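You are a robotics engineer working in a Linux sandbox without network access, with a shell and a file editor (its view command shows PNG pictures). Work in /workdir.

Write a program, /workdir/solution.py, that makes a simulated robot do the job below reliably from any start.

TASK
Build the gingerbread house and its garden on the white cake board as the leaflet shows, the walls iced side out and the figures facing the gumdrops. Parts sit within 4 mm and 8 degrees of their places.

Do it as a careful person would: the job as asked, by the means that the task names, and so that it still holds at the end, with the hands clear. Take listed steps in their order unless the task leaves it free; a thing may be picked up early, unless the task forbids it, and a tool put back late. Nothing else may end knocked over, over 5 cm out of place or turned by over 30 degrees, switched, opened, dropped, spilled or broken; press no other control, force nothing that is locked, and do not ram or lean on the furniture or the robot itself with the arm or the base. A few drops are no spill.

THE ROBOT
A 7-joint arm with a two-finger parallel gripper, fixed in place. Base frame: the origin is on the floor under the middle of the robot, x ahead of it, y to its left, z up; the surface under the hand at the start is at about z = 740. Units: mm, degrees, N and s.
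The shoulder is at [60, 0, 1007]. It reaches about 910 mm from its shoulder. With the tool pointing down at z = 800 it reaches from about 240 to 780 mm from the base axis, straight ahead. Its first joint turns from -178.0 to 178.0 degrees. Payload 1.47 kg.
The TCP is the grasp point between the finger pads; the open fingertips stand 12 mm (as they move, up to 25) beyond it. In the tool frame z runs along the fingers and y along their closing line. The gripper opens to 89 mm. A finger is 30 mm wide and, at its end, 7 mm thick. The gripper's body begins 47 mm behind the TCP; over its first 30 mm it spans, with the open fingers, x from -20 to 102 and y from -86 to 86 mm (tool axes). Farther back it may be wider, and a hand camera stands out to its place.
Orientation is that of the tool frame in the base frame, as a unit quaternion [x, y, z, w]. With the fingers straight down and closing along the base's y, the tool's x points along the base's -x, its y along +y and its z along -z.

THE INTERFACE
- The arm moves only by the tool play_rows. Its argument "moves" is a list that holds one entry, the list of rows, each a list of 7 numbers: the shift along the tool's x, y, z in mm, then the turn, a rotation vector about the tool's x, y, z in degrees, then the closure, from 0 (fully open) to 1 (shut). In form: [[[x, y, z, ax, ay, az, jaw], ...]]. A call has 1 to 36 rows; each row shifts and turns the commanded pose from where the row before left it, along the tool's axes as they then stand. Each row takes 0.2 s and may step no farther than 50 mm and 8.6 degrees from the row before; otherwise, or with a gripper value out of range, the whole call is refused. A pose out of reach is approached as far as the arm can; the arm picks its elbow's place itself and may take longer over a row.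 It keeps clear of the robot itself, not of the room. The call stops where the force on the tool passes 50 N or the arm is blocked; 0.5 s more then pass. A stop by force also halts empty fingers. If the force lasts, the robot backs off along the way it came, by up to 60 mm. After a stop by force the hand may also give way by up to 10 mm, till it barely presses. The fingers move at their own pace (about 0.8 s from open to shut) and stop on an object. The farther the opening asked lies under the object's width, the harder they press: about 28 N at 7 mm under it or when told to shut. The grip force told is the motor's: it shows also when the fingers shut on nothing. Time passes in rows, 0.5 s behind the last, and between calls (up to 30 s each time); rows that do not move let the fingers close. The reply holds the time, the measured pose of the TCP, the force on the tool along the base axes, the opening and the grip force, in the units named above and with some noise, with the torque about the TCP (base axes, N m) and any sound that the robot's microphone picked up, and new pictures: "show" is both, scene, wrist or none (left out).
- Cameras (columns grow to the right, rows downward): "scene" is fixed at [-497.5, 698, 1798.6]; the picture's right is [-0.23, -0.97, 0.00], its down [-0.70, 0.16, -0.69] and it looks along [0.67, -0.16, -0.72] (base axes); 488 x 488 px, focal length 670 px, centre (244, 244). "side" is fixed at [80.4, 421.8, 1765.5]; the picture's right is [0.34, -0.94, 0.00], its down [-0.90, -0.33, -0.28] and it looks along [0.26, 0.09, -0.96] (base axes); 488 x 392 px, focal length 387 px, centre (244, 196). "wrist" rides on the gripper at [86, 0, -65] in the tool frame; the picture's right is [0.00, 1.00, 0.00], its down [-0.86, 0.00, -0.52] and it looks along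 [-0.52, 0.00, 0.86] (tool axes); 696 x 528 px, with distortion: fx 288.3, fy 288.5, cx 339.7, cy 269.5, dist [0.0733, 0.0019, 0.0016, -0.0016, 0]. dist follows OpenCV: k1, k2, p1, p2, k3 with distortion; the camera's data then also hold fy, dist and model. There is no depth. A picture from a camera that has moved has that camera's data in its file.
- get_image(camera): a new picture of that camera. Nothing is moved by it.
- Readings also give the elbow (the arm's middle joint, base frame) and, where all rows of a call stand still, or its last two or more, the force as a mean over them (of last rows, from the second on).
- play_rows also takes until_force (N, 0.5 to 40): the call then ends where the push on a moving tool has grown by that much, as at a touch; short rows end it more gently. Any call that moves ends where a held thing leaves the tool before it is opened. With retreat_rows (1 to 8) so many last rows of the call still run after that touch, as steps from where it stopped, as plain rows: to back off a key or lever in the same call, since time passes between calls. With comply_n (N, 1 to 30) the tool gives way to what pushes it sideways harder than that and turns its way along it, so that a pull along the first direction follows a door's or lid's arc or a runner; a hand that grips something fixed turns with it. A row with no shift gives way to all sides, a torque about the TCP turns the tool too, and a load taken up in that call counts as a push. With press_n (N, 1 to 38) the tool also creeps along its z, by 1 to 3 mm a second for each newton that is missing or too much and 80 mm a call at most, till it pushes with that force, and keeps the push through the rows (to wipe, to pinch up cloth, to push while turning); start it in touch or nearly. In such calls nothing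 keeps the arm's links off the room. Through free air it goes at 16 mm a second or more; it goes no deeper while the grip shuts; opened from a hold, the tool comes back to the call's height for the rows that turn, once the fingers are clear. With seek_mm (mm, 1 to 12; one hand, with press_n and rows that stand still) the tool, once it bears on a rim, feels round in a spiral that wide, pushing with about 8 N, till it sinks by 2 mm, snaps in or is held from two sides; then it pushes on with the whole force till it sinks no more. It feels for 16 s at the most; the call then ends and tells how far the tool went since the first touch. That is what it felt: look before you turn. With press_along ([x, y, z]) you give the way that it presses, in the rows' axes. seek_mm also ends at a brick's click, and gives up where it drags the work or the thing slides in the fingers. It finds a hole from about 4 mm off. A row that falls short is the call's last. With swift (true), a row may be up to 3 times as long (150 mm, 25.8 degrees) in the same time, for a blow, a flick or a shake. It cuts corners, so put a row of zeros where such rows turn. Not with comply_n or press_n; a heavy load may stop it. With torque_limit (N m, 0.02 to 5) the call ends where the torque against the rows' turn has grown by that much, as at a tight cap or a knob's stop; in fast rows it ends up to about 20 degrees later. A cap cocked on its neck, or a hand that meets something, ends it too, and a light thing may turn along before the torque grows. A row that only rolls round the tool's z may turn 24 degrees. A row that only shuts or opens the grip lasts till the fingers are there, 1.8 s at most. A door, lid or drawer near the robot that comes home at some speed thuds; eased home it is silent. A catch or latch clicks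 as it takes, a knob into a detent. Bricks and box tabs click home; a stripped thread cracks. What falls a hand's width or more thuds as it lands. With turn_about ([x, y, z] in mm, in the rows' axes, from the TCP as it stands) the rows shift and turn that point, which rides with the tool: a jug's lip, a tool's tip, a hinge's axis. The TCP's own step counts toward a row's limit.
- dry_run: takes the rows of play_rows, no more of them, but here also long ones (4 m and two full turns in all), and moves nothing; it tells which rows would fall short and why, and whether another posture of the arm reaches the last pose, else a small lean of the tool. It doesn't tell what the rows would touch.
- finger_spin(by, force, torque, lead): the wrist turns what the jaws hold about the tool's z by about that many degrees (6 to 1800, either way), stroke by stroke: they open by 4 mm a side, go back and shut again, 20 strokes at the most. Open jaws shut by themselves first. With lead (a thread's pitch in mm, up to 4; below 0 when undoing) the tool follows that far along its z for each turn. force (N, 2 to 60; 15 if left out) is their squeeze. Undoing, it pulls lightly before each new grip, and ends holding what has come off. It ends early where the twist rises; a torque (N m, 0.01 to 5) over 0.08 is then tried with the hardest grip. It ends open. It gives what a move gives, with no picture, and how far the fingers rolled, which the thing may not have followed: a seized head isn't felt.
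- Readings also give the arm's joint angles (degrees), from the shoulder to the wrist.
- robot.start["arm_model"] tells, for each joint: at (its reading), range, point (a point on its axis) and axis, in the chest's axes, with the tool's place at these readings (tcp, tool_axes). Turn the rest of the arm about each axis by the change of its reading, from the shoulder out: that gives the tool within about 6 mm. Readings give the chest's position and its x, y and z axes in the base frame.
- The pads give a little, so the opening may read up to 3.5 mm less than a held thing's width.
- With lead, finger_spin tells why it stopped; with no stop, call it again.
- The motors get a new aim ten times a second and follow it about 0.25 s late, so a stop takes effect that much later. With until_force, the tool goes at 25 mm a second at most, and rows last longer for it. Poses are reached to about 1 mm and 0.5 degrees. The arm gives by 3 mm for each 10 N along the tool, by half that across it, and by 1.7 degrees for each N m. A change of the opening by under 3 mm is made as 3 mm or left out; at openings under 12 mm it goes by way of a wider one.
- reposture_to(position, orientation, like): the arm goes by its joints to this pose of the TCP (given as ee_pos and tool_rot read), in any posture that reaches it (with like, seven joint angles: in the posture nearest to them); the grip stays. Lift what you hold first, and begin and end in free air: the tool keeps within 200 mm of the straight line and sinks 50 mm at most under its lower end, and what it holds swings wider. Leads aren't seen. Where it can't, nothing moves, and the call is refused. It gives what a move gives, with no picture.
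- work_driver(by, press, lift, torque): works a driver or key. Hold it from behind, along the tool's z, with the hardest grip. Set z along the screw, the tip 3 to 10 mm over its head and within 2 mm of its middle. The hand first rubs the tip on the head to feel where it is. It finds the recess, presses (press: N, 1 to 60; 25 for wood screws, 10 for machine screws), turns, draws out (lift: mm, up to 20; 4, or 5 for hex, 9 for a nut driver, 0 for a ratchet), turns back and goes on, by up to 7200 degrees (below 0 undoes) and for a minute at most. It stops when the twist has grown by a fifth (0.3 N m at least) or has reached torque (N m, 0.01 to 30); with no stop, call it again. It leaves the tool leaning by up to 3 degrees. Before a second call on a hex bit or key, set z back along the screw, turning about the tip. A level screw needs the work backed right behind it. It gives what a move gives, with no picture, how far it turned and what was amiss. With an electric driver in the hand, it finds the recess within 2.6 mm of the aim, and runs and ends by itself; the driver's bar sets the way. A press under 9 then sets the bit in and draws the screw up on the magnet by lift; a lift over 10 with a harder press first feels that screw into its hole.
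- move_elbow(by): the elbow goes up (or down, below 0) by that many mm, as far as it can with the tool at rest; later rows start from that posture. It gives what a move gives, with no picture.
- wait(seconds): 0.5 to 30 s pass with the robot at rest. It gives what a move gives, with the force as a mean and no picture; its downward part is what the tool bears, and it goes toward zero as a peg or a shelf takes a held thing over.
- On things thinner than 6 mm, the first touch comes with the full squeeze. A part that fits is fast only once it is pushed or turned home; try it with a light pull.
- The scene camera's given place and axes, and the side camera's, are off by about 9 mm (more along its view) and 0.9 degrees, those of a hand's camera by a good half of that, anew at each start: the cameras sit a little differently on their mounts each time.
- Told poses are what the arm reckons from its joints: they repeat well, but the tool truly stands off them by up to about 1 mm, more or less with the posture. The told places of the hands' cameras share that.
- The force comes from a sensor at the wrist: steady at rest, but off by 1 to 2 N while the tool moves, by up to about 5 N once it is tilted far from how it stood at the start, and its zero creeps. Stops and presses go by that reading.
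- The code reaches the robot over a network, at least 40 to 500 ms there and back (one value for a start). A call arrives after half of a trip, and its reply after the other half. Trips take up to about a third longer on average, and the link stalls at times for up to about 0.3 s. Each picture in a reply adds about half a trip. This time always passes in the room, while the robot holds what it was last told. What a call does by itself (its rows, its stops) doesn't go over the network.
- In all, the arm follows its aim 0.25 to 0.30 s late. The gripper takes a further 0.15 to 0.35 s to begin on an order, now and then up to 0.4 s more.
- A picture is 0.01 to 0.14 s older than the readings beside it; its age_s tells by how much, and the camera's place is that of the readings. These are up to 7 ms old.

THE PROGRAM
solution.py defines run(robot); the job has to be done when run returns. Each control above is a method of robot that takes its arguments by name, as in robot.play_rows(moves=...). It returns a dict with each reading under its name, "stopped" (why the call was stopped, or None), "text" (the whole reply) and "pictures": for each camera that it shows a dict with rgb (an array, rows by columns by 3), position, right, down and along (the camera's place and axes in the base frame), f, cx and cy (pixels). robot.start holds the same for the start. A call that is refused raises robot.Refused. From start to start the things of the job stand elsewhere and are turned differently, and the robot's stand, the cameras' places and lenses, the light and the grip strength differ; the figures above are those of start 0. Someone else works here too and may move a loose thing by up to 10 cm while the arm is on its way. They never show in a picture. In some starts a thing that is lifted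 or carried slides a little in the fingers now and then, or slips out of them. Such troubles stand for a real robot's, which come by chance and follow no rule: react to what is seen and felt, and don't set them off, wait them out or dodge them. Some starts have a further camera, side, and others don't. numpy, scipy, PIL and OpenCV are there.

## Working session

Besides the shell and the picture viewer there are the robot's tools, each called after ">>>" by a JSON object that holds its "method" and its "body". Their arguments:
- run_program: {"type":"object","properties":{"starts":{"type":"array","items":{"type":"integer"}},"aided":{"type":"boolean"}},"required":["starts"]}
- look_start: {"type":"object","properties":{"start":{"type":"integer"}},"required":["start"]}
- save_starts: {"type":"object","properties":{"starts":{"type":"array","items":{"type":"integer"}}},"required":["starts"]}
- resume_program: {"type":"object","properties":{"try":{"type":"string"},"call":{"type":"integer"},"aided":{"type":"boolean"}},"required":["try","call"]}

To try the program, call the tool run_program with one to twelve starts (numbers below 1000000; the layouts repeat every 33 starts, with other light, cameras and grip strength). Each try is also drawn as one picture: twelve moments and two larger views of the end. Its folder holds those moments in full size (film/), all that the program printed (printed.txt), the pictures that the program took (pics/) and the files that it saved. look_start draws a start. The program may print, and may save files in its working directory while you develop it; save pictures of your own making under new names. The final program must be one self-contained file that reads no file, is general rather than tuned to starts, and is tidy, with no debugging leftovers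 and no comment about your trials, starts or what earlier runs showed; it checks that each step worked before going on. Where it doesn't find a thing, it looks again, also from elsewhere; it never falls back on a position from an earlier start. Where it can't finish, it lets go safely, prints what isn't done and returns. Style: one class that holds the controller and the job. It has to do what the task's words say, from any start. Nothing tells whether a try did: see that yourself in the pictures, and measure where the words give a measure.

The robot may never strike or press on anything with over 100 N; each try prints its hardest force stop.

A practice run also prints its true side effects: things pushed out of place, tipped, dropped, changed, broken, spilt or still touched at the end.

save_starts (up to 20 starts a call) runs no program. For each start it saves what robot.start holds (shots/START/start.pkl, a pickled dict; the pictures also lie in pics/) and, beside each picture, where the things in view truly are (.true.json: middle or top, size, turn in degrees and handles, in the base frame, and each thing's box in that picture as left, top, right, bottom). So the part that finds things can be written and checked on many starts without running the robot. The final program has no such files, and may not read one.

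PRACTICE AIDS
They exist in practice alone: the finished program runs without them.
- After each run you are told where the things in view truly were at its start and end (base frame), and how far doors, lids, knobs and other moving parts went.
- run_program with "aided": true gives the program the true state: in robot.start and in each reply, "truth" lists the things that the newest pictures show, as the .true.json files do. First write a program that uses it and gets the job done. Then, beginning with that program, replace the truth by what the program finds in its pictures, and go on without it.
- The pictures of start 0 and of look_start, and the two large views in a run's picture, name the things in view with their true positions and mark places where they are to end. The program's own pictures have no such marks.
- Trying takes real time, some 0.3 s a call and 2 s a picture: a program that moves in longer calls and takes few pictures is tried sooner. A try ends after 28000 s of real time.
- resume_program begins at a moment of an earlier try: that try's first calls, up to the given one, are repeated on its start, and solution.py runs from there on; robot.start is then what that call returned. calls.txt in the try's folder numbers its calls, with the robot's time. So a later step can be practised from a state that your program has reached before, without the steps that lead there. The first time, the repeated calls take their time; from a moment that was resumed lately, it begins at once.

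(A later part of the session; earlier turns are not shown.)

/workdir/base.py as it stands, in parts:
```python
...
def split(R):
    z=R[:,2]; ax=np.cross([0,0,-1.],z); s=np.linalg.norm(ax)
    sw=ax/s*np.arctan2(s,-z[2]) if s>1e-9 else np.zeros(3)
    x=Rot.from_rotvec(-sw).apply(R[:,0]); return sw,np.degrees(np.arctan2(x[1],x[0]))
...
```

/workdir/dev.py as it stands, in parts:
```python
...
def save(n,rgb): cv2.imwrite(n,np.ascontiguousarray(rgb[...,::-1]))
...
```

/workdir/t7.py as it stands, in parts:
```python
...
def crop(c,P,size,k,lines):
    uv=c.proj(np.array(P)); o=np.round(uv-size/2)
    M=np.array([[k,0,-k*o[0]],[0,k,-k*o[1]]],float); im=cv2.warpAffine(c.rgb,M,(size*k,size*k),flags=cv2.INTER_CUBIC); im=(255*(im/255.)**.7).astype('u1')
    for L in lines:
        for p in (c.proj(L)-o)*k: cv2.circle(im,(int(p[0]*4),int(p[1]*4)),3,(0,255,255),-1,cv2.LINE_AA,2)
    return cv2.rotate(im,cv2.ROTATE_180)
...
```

View /workdir/v/a.png

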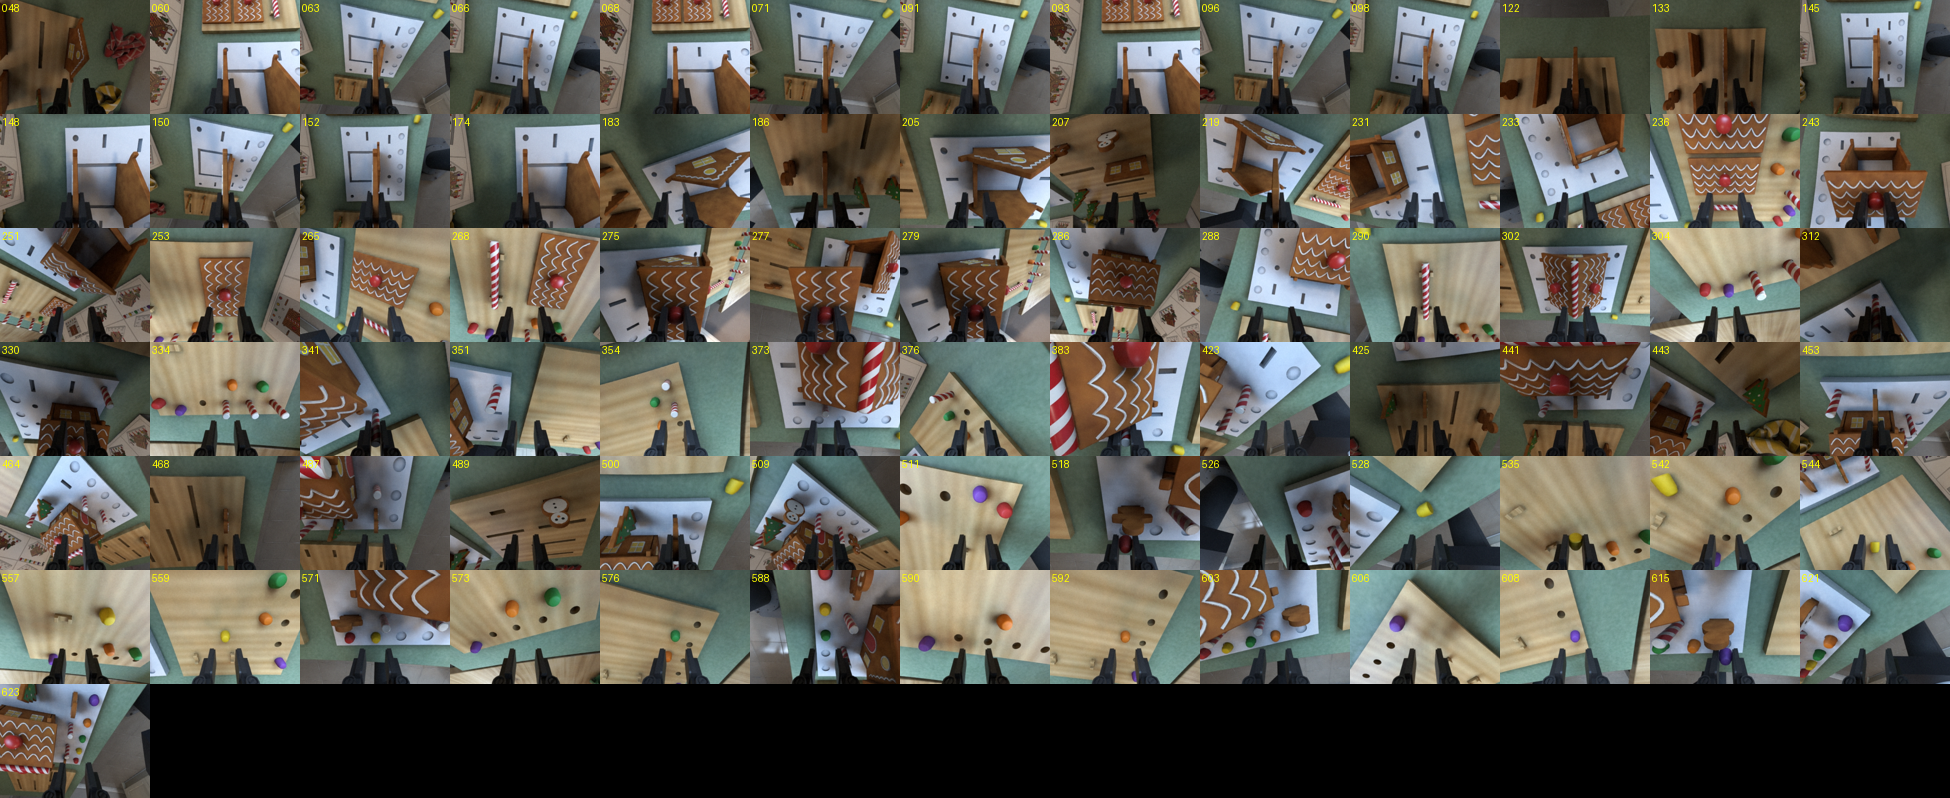

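```bash
cd /workdir && python build.py c_job && grep -n "def hover" -A26 src/c_job.py && grep -n "def feel_in" -B1 -A50 src/c_job.py
```

```text
1822 lines
669:    def hover(self, stand, seat, offset):
670-        """Holds the thing off its seat, and checks both the hold and the stand in a picture. Gives the seat's pose.
671-
672-        The camera sees a held biscuit edge-on, so that hold is checked by touch alone."""
673-        for _ in range(3):
674-            view = self.view_from(stand.pose @ seat @ offset @ inv(self.hold))
675-            steady = self.held.kind == "biscuit" or self.check_hold(view)
676-            if not self.refresh(stand, [view], 1.5):
677-                self.relocate(stand)
678-            elif steady:
679-                break
680-        return stand.pose @ seat
681-
682-    def deliver(self, thing):
683-        """Carries the held thing to its place, or to a stop on the way, and sets it down. Gives its pose and stand."""
684-        _, target = self.choose_target(thing, inv(self.hold))
685-        if target is None:
686-            raise RuntimeError("the hand can't get to its place")
687-        upright = thing.kind in ("biscuit", "post") and target.pose[2, 2] > 0.9
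688-        if upright and thing.misses:
689-            if self.square_up(target) and thing.kind == "biscuit" and thing.shape.corners[0, 0] < 20:
690-                # A figure's foot is too narrow to right it in the fingers. It is let go, to be taken afresh.
691-                return level(thing.pose), None
692-            self.lift()
693-        stand = target.stand
694-        seat = inv(stand.pose) @ target.pose @ pose(y=2 * (thing.kind == "slab"))
695-        up = (stand.pose @ seat)[:3, 2] if thing.kind == "slab" else UP
608-
609:    def feel_in(self, T, point, depth, play, tries):
610-        """Lowers a point of the held thing by `depth` under the rim, which it meets at the pose T.
611-
612-        The point has this much play along T's x and y. Where it meets the rim, the likeliest spot left is tried."""
613-        shifts = np.mgrid[-3:3.1:0.2, -3:3.1:0.2].reshape(2, -1).T
614-        odds = 1 / (1 + np.sum((shifts / (0.5 + self.held.misses)) ** 2, axis=1)) ** 2
615-        fits = np.exp(-np.sum(((shifts[:, None] - shifts) / play) ** 4, axis=2))
616-        axes, rim_height = level(T), carry(T, point)[2]
617-        touch = 0.9 + 0.35 * min(self.held.misses, 2)
618-        self.ease_down(pose(z=3) @ T, 2.5)
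619-        for _ in range(tries):
620-            shift = shifts[np.argmax(fits @ odds - 1e-4 * norm(shifts, axis=1))]
621-            above = pose(*(axes[:3, :2] @ shift + 2.5 * UP)) @ T
622-            error = self.settle(above @ inv(self.hold), carry(self.hold, point), (*np.multiply(play, 0.4), 2), axes)
623-            free = self.move(pose(z=-2.5 - depth) @ self.aim, step=0.7, until_force=touch, rest=0)
624-            sunk = rim_height - carry(self.held.pose, point)[2]
625-            self.log("  peck", shift, shift + error[:2], sunk, "free" if free else "STOP", self.reply["wrist_force"])  #D
626-            if free or sunk > 2.3:
627-                return pose(*(axes[:3, :2] @ (shift + error[:2])))
628-            odds *= 1 - 0.93 * np.exp(-np.sum(((shifts - shift - error[:2]) / play) ** 4, axis=1))
629-            self.move(pose(z=3) @ self.aim, step=3, rest=0)
630-        raise RuntimeError("it does not go in")
631-
632-    def insert(self, target):
633-        """Sets the held post or biscuit into its hole or slot.
634-
635-        A gable or a figure goes in by one corner, which then slides to the end of the slot."""
636-        thing = self.held
637-        if thing.kind == "post" or thing.shape is WALL:
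638-            play, tries = ((0.55, 0.55), 9) if thing.kind == "post" else ((1.1, 0.8), 4)
639-            self.press_home(self.feel_in(target @ pose(z=10), (0, 0, 0), 4.5, play, tries) @ target)
640-            return
641-        half = thing.shape.corners[0, 0]
642-        tilt, depth = (4, 5.5) if thing.shape is GABLE else (10, 3.5)
643-
644-        def cornered(end, along, height, tilt):
645-            return target @ pose(end * along, 0, height) @ about((end * half, 0, 0), pose(ry=end * tilt))
646-
647-        end = (1, -1)[self.easiest(*(cornered(end, 0, 5, tilt) for end in (1, -1)))]
648-        doubt = 2 + 2 * min(thing.misses, 2)
649-        target = self.feel_in(cornered(end, -1 - doubt, 10, tilt), (end * half, 0, 0), depth, (9, 0.8), 3) @ target
650-        way = [cornered(end, doubt, 10 - depth, tilt), cornered(end, doubt, 8.5 - depth, tilt / 2),
651-               cornered(end, doubt - 0.5, 3.5, 0)]
652-        steps = [T @ inv(self.hold) for T in way]
653-        self.play(self.path(steps, 1.5, 1.2), until_force=2.5)
654-        self.log("  slid in", not self.reply["stopped"], (inv(target) @ thing.pose)[:3, 3], self.reply["wrist_force"])  #D
655-        self.press_home(target)
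656-
657-    def lay(self, target, up, tolerance):
658-        """Lowers the held thing along `up` until it rests, or the fingers do."""
659-        above = pose(*(5 * up)) @ target
```

>>> {"method": "run_program", "body": {"starts": [135]}}

```text
start 135: the program ran to its end; ended at 1154 s after 506 calls; force stops 0; side effects: none; picture: runs/048_start135/film.png
truly, at the start (base frame, mm): slotted cake board middle [364.0, 451.0, 748.0], turned -40.0 degrees; back gable middle [200.0, 783.0, 804.0], turned -45.0 degrees; door gable middle [151.0, 733.0, 804.0], turned -45.0 degrees; gingerbread wall middle [86.0, 699.0, 779.0], turned -45.0 degrees; gingerbread wall middle [176.0, 609.0, 779.0], turned -45.0 degrees; gingerbread tree middle [295.0, 688.0, 786.0], turned -45.0 degrees; gingerbread tree middle [245.0, 639.0, 786.0], turned -45.0 degrees; gingerbread man middle [120.0, 573.0, 779.0], turned -45.0 degrees; gingerbread snowman middle [50.0, 643.0, 780.0], turned -45.0 degrees; roof slab middle [630.0, 373.0, 767.0], turned -40.0 degrees; roof slab middle [572.0, 304.0, 767.0], turned -40.0 degrees; long candy stick middle [526.0, 248.0, 768.0], turned 50.0 degrees; short candy stick middle [742.0, 297.0, 775.0], turned 140.0 degrees; short candy stick middle [711.0, 260.0, 775.0], turned 140.0 degrees; short candy stick middle [680.0, 223.0, 775.0], turned 140.0 degrees; short candy stick middle [650.0, 186.0, 775.0], turned 140.0 degrees
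truly, at the end (base frame, mm): slotted cake board middle [364.0, 451.0, 748.0], turned -40.0 degrees; back gable middle [423.0, 520.0, 804.0], turned 139.0 degrees; door gable middle [357.0, 444.0, 804.0], turned -41.0 degrees; gingerbread wall middle [430.0, 448.0, 779.0], turned 49.0 degrees; gingerbread wall middle [351.0, 514.0, 779.0], turned -130.0 degrees; gingerbread tree middle [458.0, 403.0, 786.0], turned -41.0 degrees; gingerbread tree middle [302.0, 536.0, 786.0], turned -41.0 degrees; gingerbread man middle [262.0, 472.0, 779.0], turned -41.0 degrees; gingerbread snowman middle [401.0, 353.0, 780.0], turned -41.0 degrees; roof slab middle [359.0, 507.0, 844.0], turned -131.0 degrees; roof slab middle [420.0, 455.0, 844.0], turned 49.0 degrees; long candy stick middle [390.0, 482.0, 869.0], turned -41.0 degrees; short candy stick middle [358.0, 388.0, 776.0], turned 170.0 degrees; short candy stick middle [303.0, 434.0, 776.0], turned 154.0 degrees; short candy stick middle [505.0, 446.0, 776.0], turned 109.0 degrees; short candy stick middle [338.0, 588.0, 776.0], turned -161.0 degrees
The house and its garden are built.
cpu 42 calls 505 shots 166
```

```bash
cd /workdir && cp final_047.py solution.py && grep -n "" runs/048_start135/log.txt | sed -n 1,75p | cut -c1-210; grep -E "LOST|ERROR|FIND|heard" runs/048_start135/log.txt | cut -c1-200; sed -n 40,135p runs/047_start135/calls.txt | awk '{printf "%s:%s ",$1,$2}'
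```

```text
1:[0 0s] guesses [(array([340.19, 415.96]), -42, 0.79), (array([370.66, 444.84]), -40, 0.55), (array([200.13, 522.84]), 46, 0.28)]
2:[2 8s] board [362.24 441.65 743.53] -39.99 0.98
3:[3 10s] leaflet [169.72 218.7  -20.61] -0.57 0.9
4:[4 13s] tray [293.01  21.61  -0.38] 0.68 0.67
5:[5 17s] rack [-306.88   39.56   -2.94] -4.82 0.7
6:[11 36s] alone [0.98, 0.98, 0.99, 0.97, 0.98, 0.99, 0.98, 0.99, 0.98, 0.99]
7:[11 36s] calibration [ -3.47   7.54  12.56   0.     0.    -0.64   0.47  -0.51 -13.81   0.53  -0.35   0.64] [0.96, 0.83, 0.99, 0.97, 0.97, 0.57, 0.74, 0.95, 0.88, 0.97]
8:[11 36s] white [159.07 169.07 187.65] [364.43 449.66 756.09] -40.63
9:[11 36s]   stand leaflet [-1.18  3.69 -0.63] 0.88 0.84
10:[11 36s]   stand rack [-3.33  9.38 -0.71] 0.83 0.83
11:[11 36s]   stand tray [-2.98  4.47  0.54] 0.91 0.84
12:[15 49s]   refresh tray [ 1.12  0.55 -0.41] [-0.   -0.01  0.01] 0.84
13:[15 49s]   spots right roof slab [(1.88, array([254.,  24.,  15.])), (1.66, array([254., 114.,  15.])), (1.19, array([388., -96.,  15.]))]
14:[15 49s]   slab right roof slab [572.85 302.21 756.3 ] 140.06 0.41 0.94 -691.08
15:[15 49s]   spots left roof slab [(1.66, array([254., 114.,  15.])), (1.19, array([388., -96.,  15.]))]
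16:[15 49s]   slab left roof slab [631.21 371.7  755.37] 139.87 1.02 0.86 -698.55
17:[15 49s]   spots red gumdrop [(1.55, array([387., -97.,  10.]))]
18:[15 49s]   spots yellow gumdrop [(1.47, array([ 151., -139.,   -6.])), (0.06, array([-179.,  322.,   -6.])), (0.06, array([-156.,  356.,   -6.])), (0.02, array([-222.,  351.,   -6.]))]
19:[15 49s]   spots green gumdrop [(1.4, array([352., 100.,  10.]))]
20:[15 49s]   spots orange gumdrop [(1.81, array([349.,  45.,  10.]))]
21:[15 49s]   spots purple gumdrop [(1.01, array([403., -60.,  10.]))]
22:[15 49s] == door gable 0
23:[15 49s]   grasp door gable 3.71 side -4.52 tilt 20.0 span 617.16 room 19.31 [ 32.95  -0.   100.22] 
24:[16 57s]   refresh rack [0.15 0.21 0.38] [-0.   -0.   -0.03] 0.92
25:[18 66s]   measure door gable [152.6  732.72 746.25] [0.19 0.29 0.5 ] [ 0.66 -0.41 -0.67] 0.81 (0.7784684071822218, 132)
26:[22 73s]   down [-0.02 -0.33  0.13] None [-0.2, 0.7, 1.5]
27:[24 76s]   grip 6.55 7.2 2.8
28:[25 77s]   lifted 2.1 [-0.1, 0.7, 0.9]
29:[25 77s]   place door gable board side 0.0 tilt 20.14 room 25.0 lean 0.0 746.09
30:[26 82s]   refresh board [-0.43 -0.74 -0.29] [-0.02 -0.06  0.01] 0.93
31:[29 87s]   peck [0. 0.] [-0.32  0.06] 5.43 free [-0.2, 0.9, 1.1]
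32:[30 90s]   slid in True [ 2.27 -0.32  2.95] [0.2, 0.7, 0.8]
33:[31 92s]   seated [ 0.81 -0.15  0.76] STOP [0.0, 0.6, 1.6]
34:[34 98s]   refresh board [ 0.39 -0.07  0.  ] [-0.   -0.07 -0.09] 0.82
35:[34 98s]   tight door gable [ 0.28  1.14 -0.17] [ 0.47 -0.46 -0.9 ] 0.77 loose 0.78
36:[34 98s]   CHECK door gable [ 0.28  1.14 -0.17] [ 0.47 -0.46 -0.9 ] 0.77
37:[34 98s] == back gable 0
38:[34 98s]   grasp back gable 8.89 side 175.53 tilt 45.0 span 636.86 room 25.0 [-68.13  -0.    77.82] 
39:[35 105s]   refresh rack [-0.75 -1.17 -0.41] [-0.    0.    0.09] 0.94
40:[36 108s]   measure back gable [200.66 782.35 744.9 ] [-0.24  0.59 -0.44] [0.17 0.11 0.06] 0.89 (0.8732824590841913, 198)
41:[40 115s]   down [ 0.24 -0.05 -0.06] None [0.4, 2.1, 2.8]
42:[42 117s]   grip 6.55 7.2 2.6
43:[43 119s]   lifted 2.3 [0.5, 1.9, 2.2]
44:[43 119s]   place back gable board side 0.0 tilt 45.23 room 25.0 lean 0.0 745.8
45:[44 126s]   refresh board [0.44 1.65 0.21] [ 0.   -0.02 -0.01] 0.94
46:[46 132s] relocate board [0.9  0.47 0.25] 0.89
47:[47 136s]   refresh board [-0.32  1.11 -0.54] [ 0.   -0.02  0.05] 0.93
48:[51 142s]   peck [0. 0.] [0.74 0.17] 3.42 STOP [0.5, 0.3, -2.0]
49:[52 145s]   slid in False [-2.86  0.07  4.64] [0.7, 0.6, -1.4]
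50:[54 148s]   seated [-2.89  0.15  3.22] STOP [1.0, 0.3, -2.2]
51:[54 148s] ERROR it does not go home ['  File "solution.py", line 1651, in deliver', '  File "solution.py", line 1599, in insert', '  File "solution.py", line 1520, in press_home']
52:[55 149s] == back gable 1
53:[56 151s]   lifted 2.8 [0.8, 0.6, -2.3]
54:[58 157s]   squared [-0.74 -0.3  -3.63] [24. 66.  0.]
55:[59 158s]   lifted 2.7 [0.7, 0.3, -2.5]
56:[59 158s]   place back gable board side 0.0 tilt 45.23 room 25.0 lean 0.0 745.55
57:[60 160s]   refresh board [0.06 0.23 0.03] [-0.   -0.02 -0.  ] 0.93
58:[63 166s]   peck [0. 0.] [-0.03  0.28] 5.54 free [0.9, 0.4, -2.1]
59:[64 169s]   slid in True [-3.36  0.42  3.81] [0.2, -0.2, -2.0]
60:[66 171s]   seated [-1.17  0.09  1.9 ] STOP [0.4, 0.7, -1.9]
61:[69 180s]   refresh board [-0.29 -0.5   0.52] [ 0.03 -0.01  0.08] 0.9
62:[69 180s]   tight back gable [ 0.14  0.81 -1.  ] [ 0.18 -0.03 -0.41] 0.91 loose 0.92
63:[69 180s]   CHECK back gable [ 0.14  0.81 -1.  ] [ 0.18 -0.03 -0.41] 0.91
64:[69 180s] == left wall 0
65:[69 180s]   grasp left wall 1.63 side 175.58 tilt 0.0 span 544.88 room 18.5 [-0.   -0.   61.77] 
66:[70 185s]   refresh rack [0.42 1.03 0.05] [-0.    0.    0.01] 0.93
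67:[71 187s]   measure left wall [176.47 608.3  745.32] [-0.46 -0.44 -0.08] [-0.18 -0.   -0.08] 0.84 (0.7892594845033537, 149)
68:[75 194s]   down [-0.23 -0.11 -0.21] None [-0.2, 0.1, 0.2]
69:[77 197s]   grip 6.55 7.2 3.0
70:[78 198s]   lifted 2.6 [-0.4, 0.3, -0.2]
71:[78 198s]   place left wall board side 90.0 tilt 0.11 room 14.47 lean 0.0 746.1
72:[79 202s]   refresh board [-0.21 -0.66  0.06] [ 0.   -0.01 -0.  ] 0.97
73:[85 216s]   peck [0. 0.] [0.42 0.08] 3.54 STOP [-0.4, 0.6, -0.1]
74:[86 219s]   seated [-0.07 -0.33  0.26] STOP [-0.7, 0.3, -0.3]
75:[89 224s]   refresh board [-0.13  0.21 -0.11] [ 0.03 -0.04 -0.01] 0.93
[54 148s] ERROR it does not go home ['  File "solution.py", line 1651, in deliver', '  File "solution.py", line 1599, in insert', '  File "solution.py", line 1520, in press_home']
[438 997s] LOST stopped in row 13: the held thing left the tool; the commanded pose is now the measured one ['stopped in row 13: the held thing left the tool; the commanded pose is now the measured on
[438 997s] ERROR it slipped out of the fingers ['  File "solution.py", line 676, in route', '  File "solution.py", line 637, in move', '  File "solution.py", line 618, in play']
[438 997s] FIND purple gumdrop
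[450 1026s] LOST stopped in row 11: the held thing left the tool; the commanded pose is now the measured one ['stopped in row 11: the held thing left the tool; the commanded pose is now the measured o
[450 1026s] ERROR it slipped out of the fingers ['  File "solution.py", line 676, in route', '  File "solution.py", line 637, in move', '  File "solution.py", line 618, in play']
[450 1026s] FIND purple gumdrop
40:115.3 41:116.3 42:118.0 43:119.4 44:127.2 45:130.2 46:132.9 47:136.3 48:139.3 49:142.1 50:145.4 51:148.4 52:151.2 53:156.5 54:164.4 55:167.6 56:168.6 57:169.7 58:172.7 59:176.4 60:177.5 61:178.8 62:181.5 63:182.9 64:184.2 65:188.5 66:189.9 67:191.6 68:194.6 69:197.4 70:200.7 71:203.7 72:206.4 73:209.8 74:212.8 75:214.5 76:216.9 77:218.9 78:224.4 79:232.2 80:235.5 81:236.5 82:237.6 83:240.7 84:243.9 85:245.3 86:246.5 87:248.4 88:249.8 89:257.1 90:259.8 91:262.4 92:263.8 93:265.0 94:266.3 95:267.3 96:268.4 97:271.4 98:275.1 99:276.8 100:278.1 101:280.1 102:282.4 103:284.4 104:285.7 105:287.0 106:288.0 107:291.2 108:292.2 109:293.5 110:294.7 111:296.0 112:297.4 113:304.6 114:306.5 115:309.1 116:311.7 117:313.6 118:316.2 119:318.8 120:320.8 121:323.3 122:330.4 123:338.2 124:339.9 125:340.9 126:341.9 127:343.0 128:344.1 129:345.1 130:346.1 131:349.2 132:351.8 133:353.1 134:354.3 135:356.2 
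```

```bash
cd /workdir && python - <<'EOF'
import glob,re,numpy as np
from PIL import Image,ImageDraw
d='runs/047_start135'
fs=[f for f in sorted(glob.glob(d+'/pics/*_wrist.png')) if 46<=int(f.split('/')[-1][:3])<=153]
print([f.split('/')[-1][:3] for f in fs])
W,H=260,230; nc=7
im=Image.new('RGB',(W*nc,H*((len(fs)+nc-1)//nc)))
for i,f in enumerate(fs):
    a=Image.open(f).convert('RGB').crop((130,60,550,430)).resize((W,H)); ImageDraw.Draw(a).text((2,2),f.split('/')[-1][:3],fill=(255,255,0)); im.paste(a,(i%nc*W,i//nc*H))
im.save('v/a.png'); print(im.size)
EOF
```

```text
['046', '047', '048', '050', '060', '062', '063', '064', '066', '067', '068', '070', '071', '090', '091', '092', '093', '095', '096', '097', '098', '102', '122', '132', '133', '144', '145', '146', '148', '149', '150', '151', '152', '153']
(1820, 1150)
```

View /workdir/v/a.png

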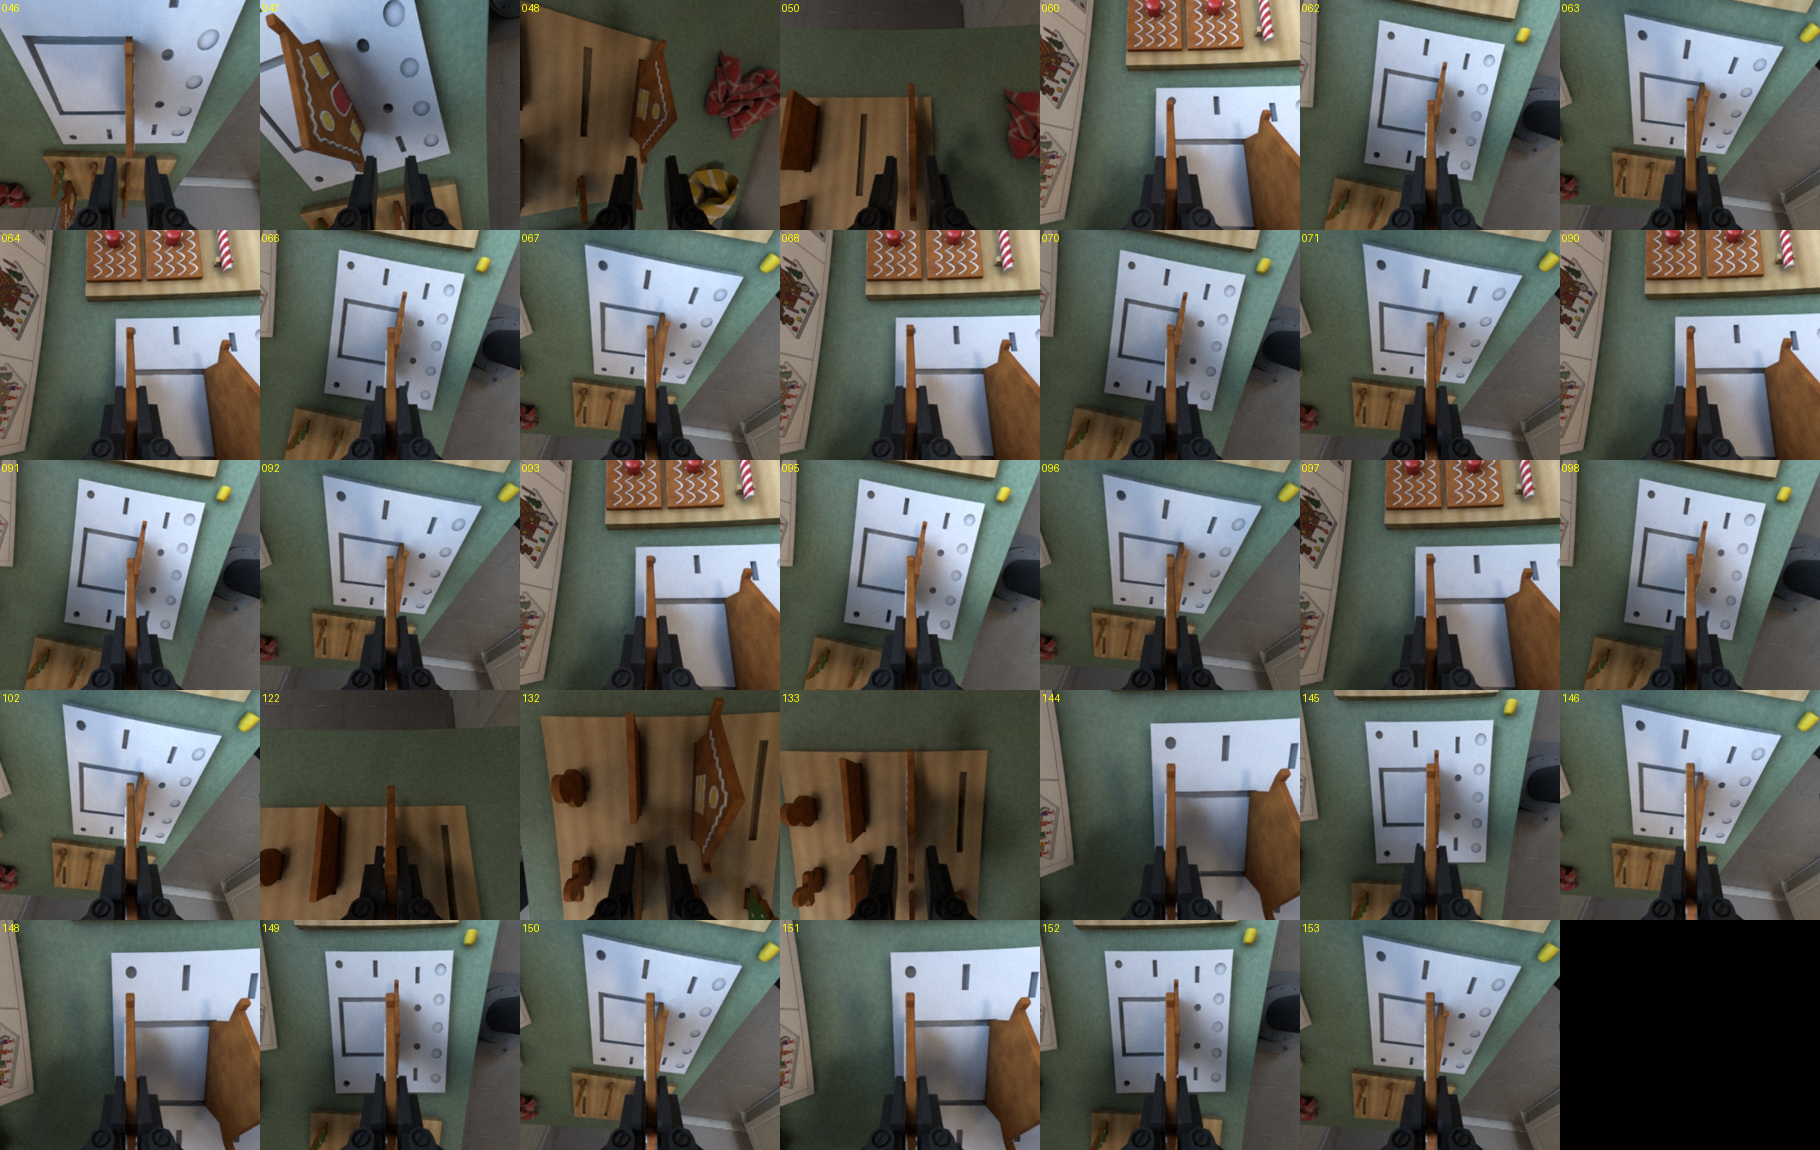

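```bash
cd /workdir && cmp solution.py final_047.py && echo same
```

```text
same
```

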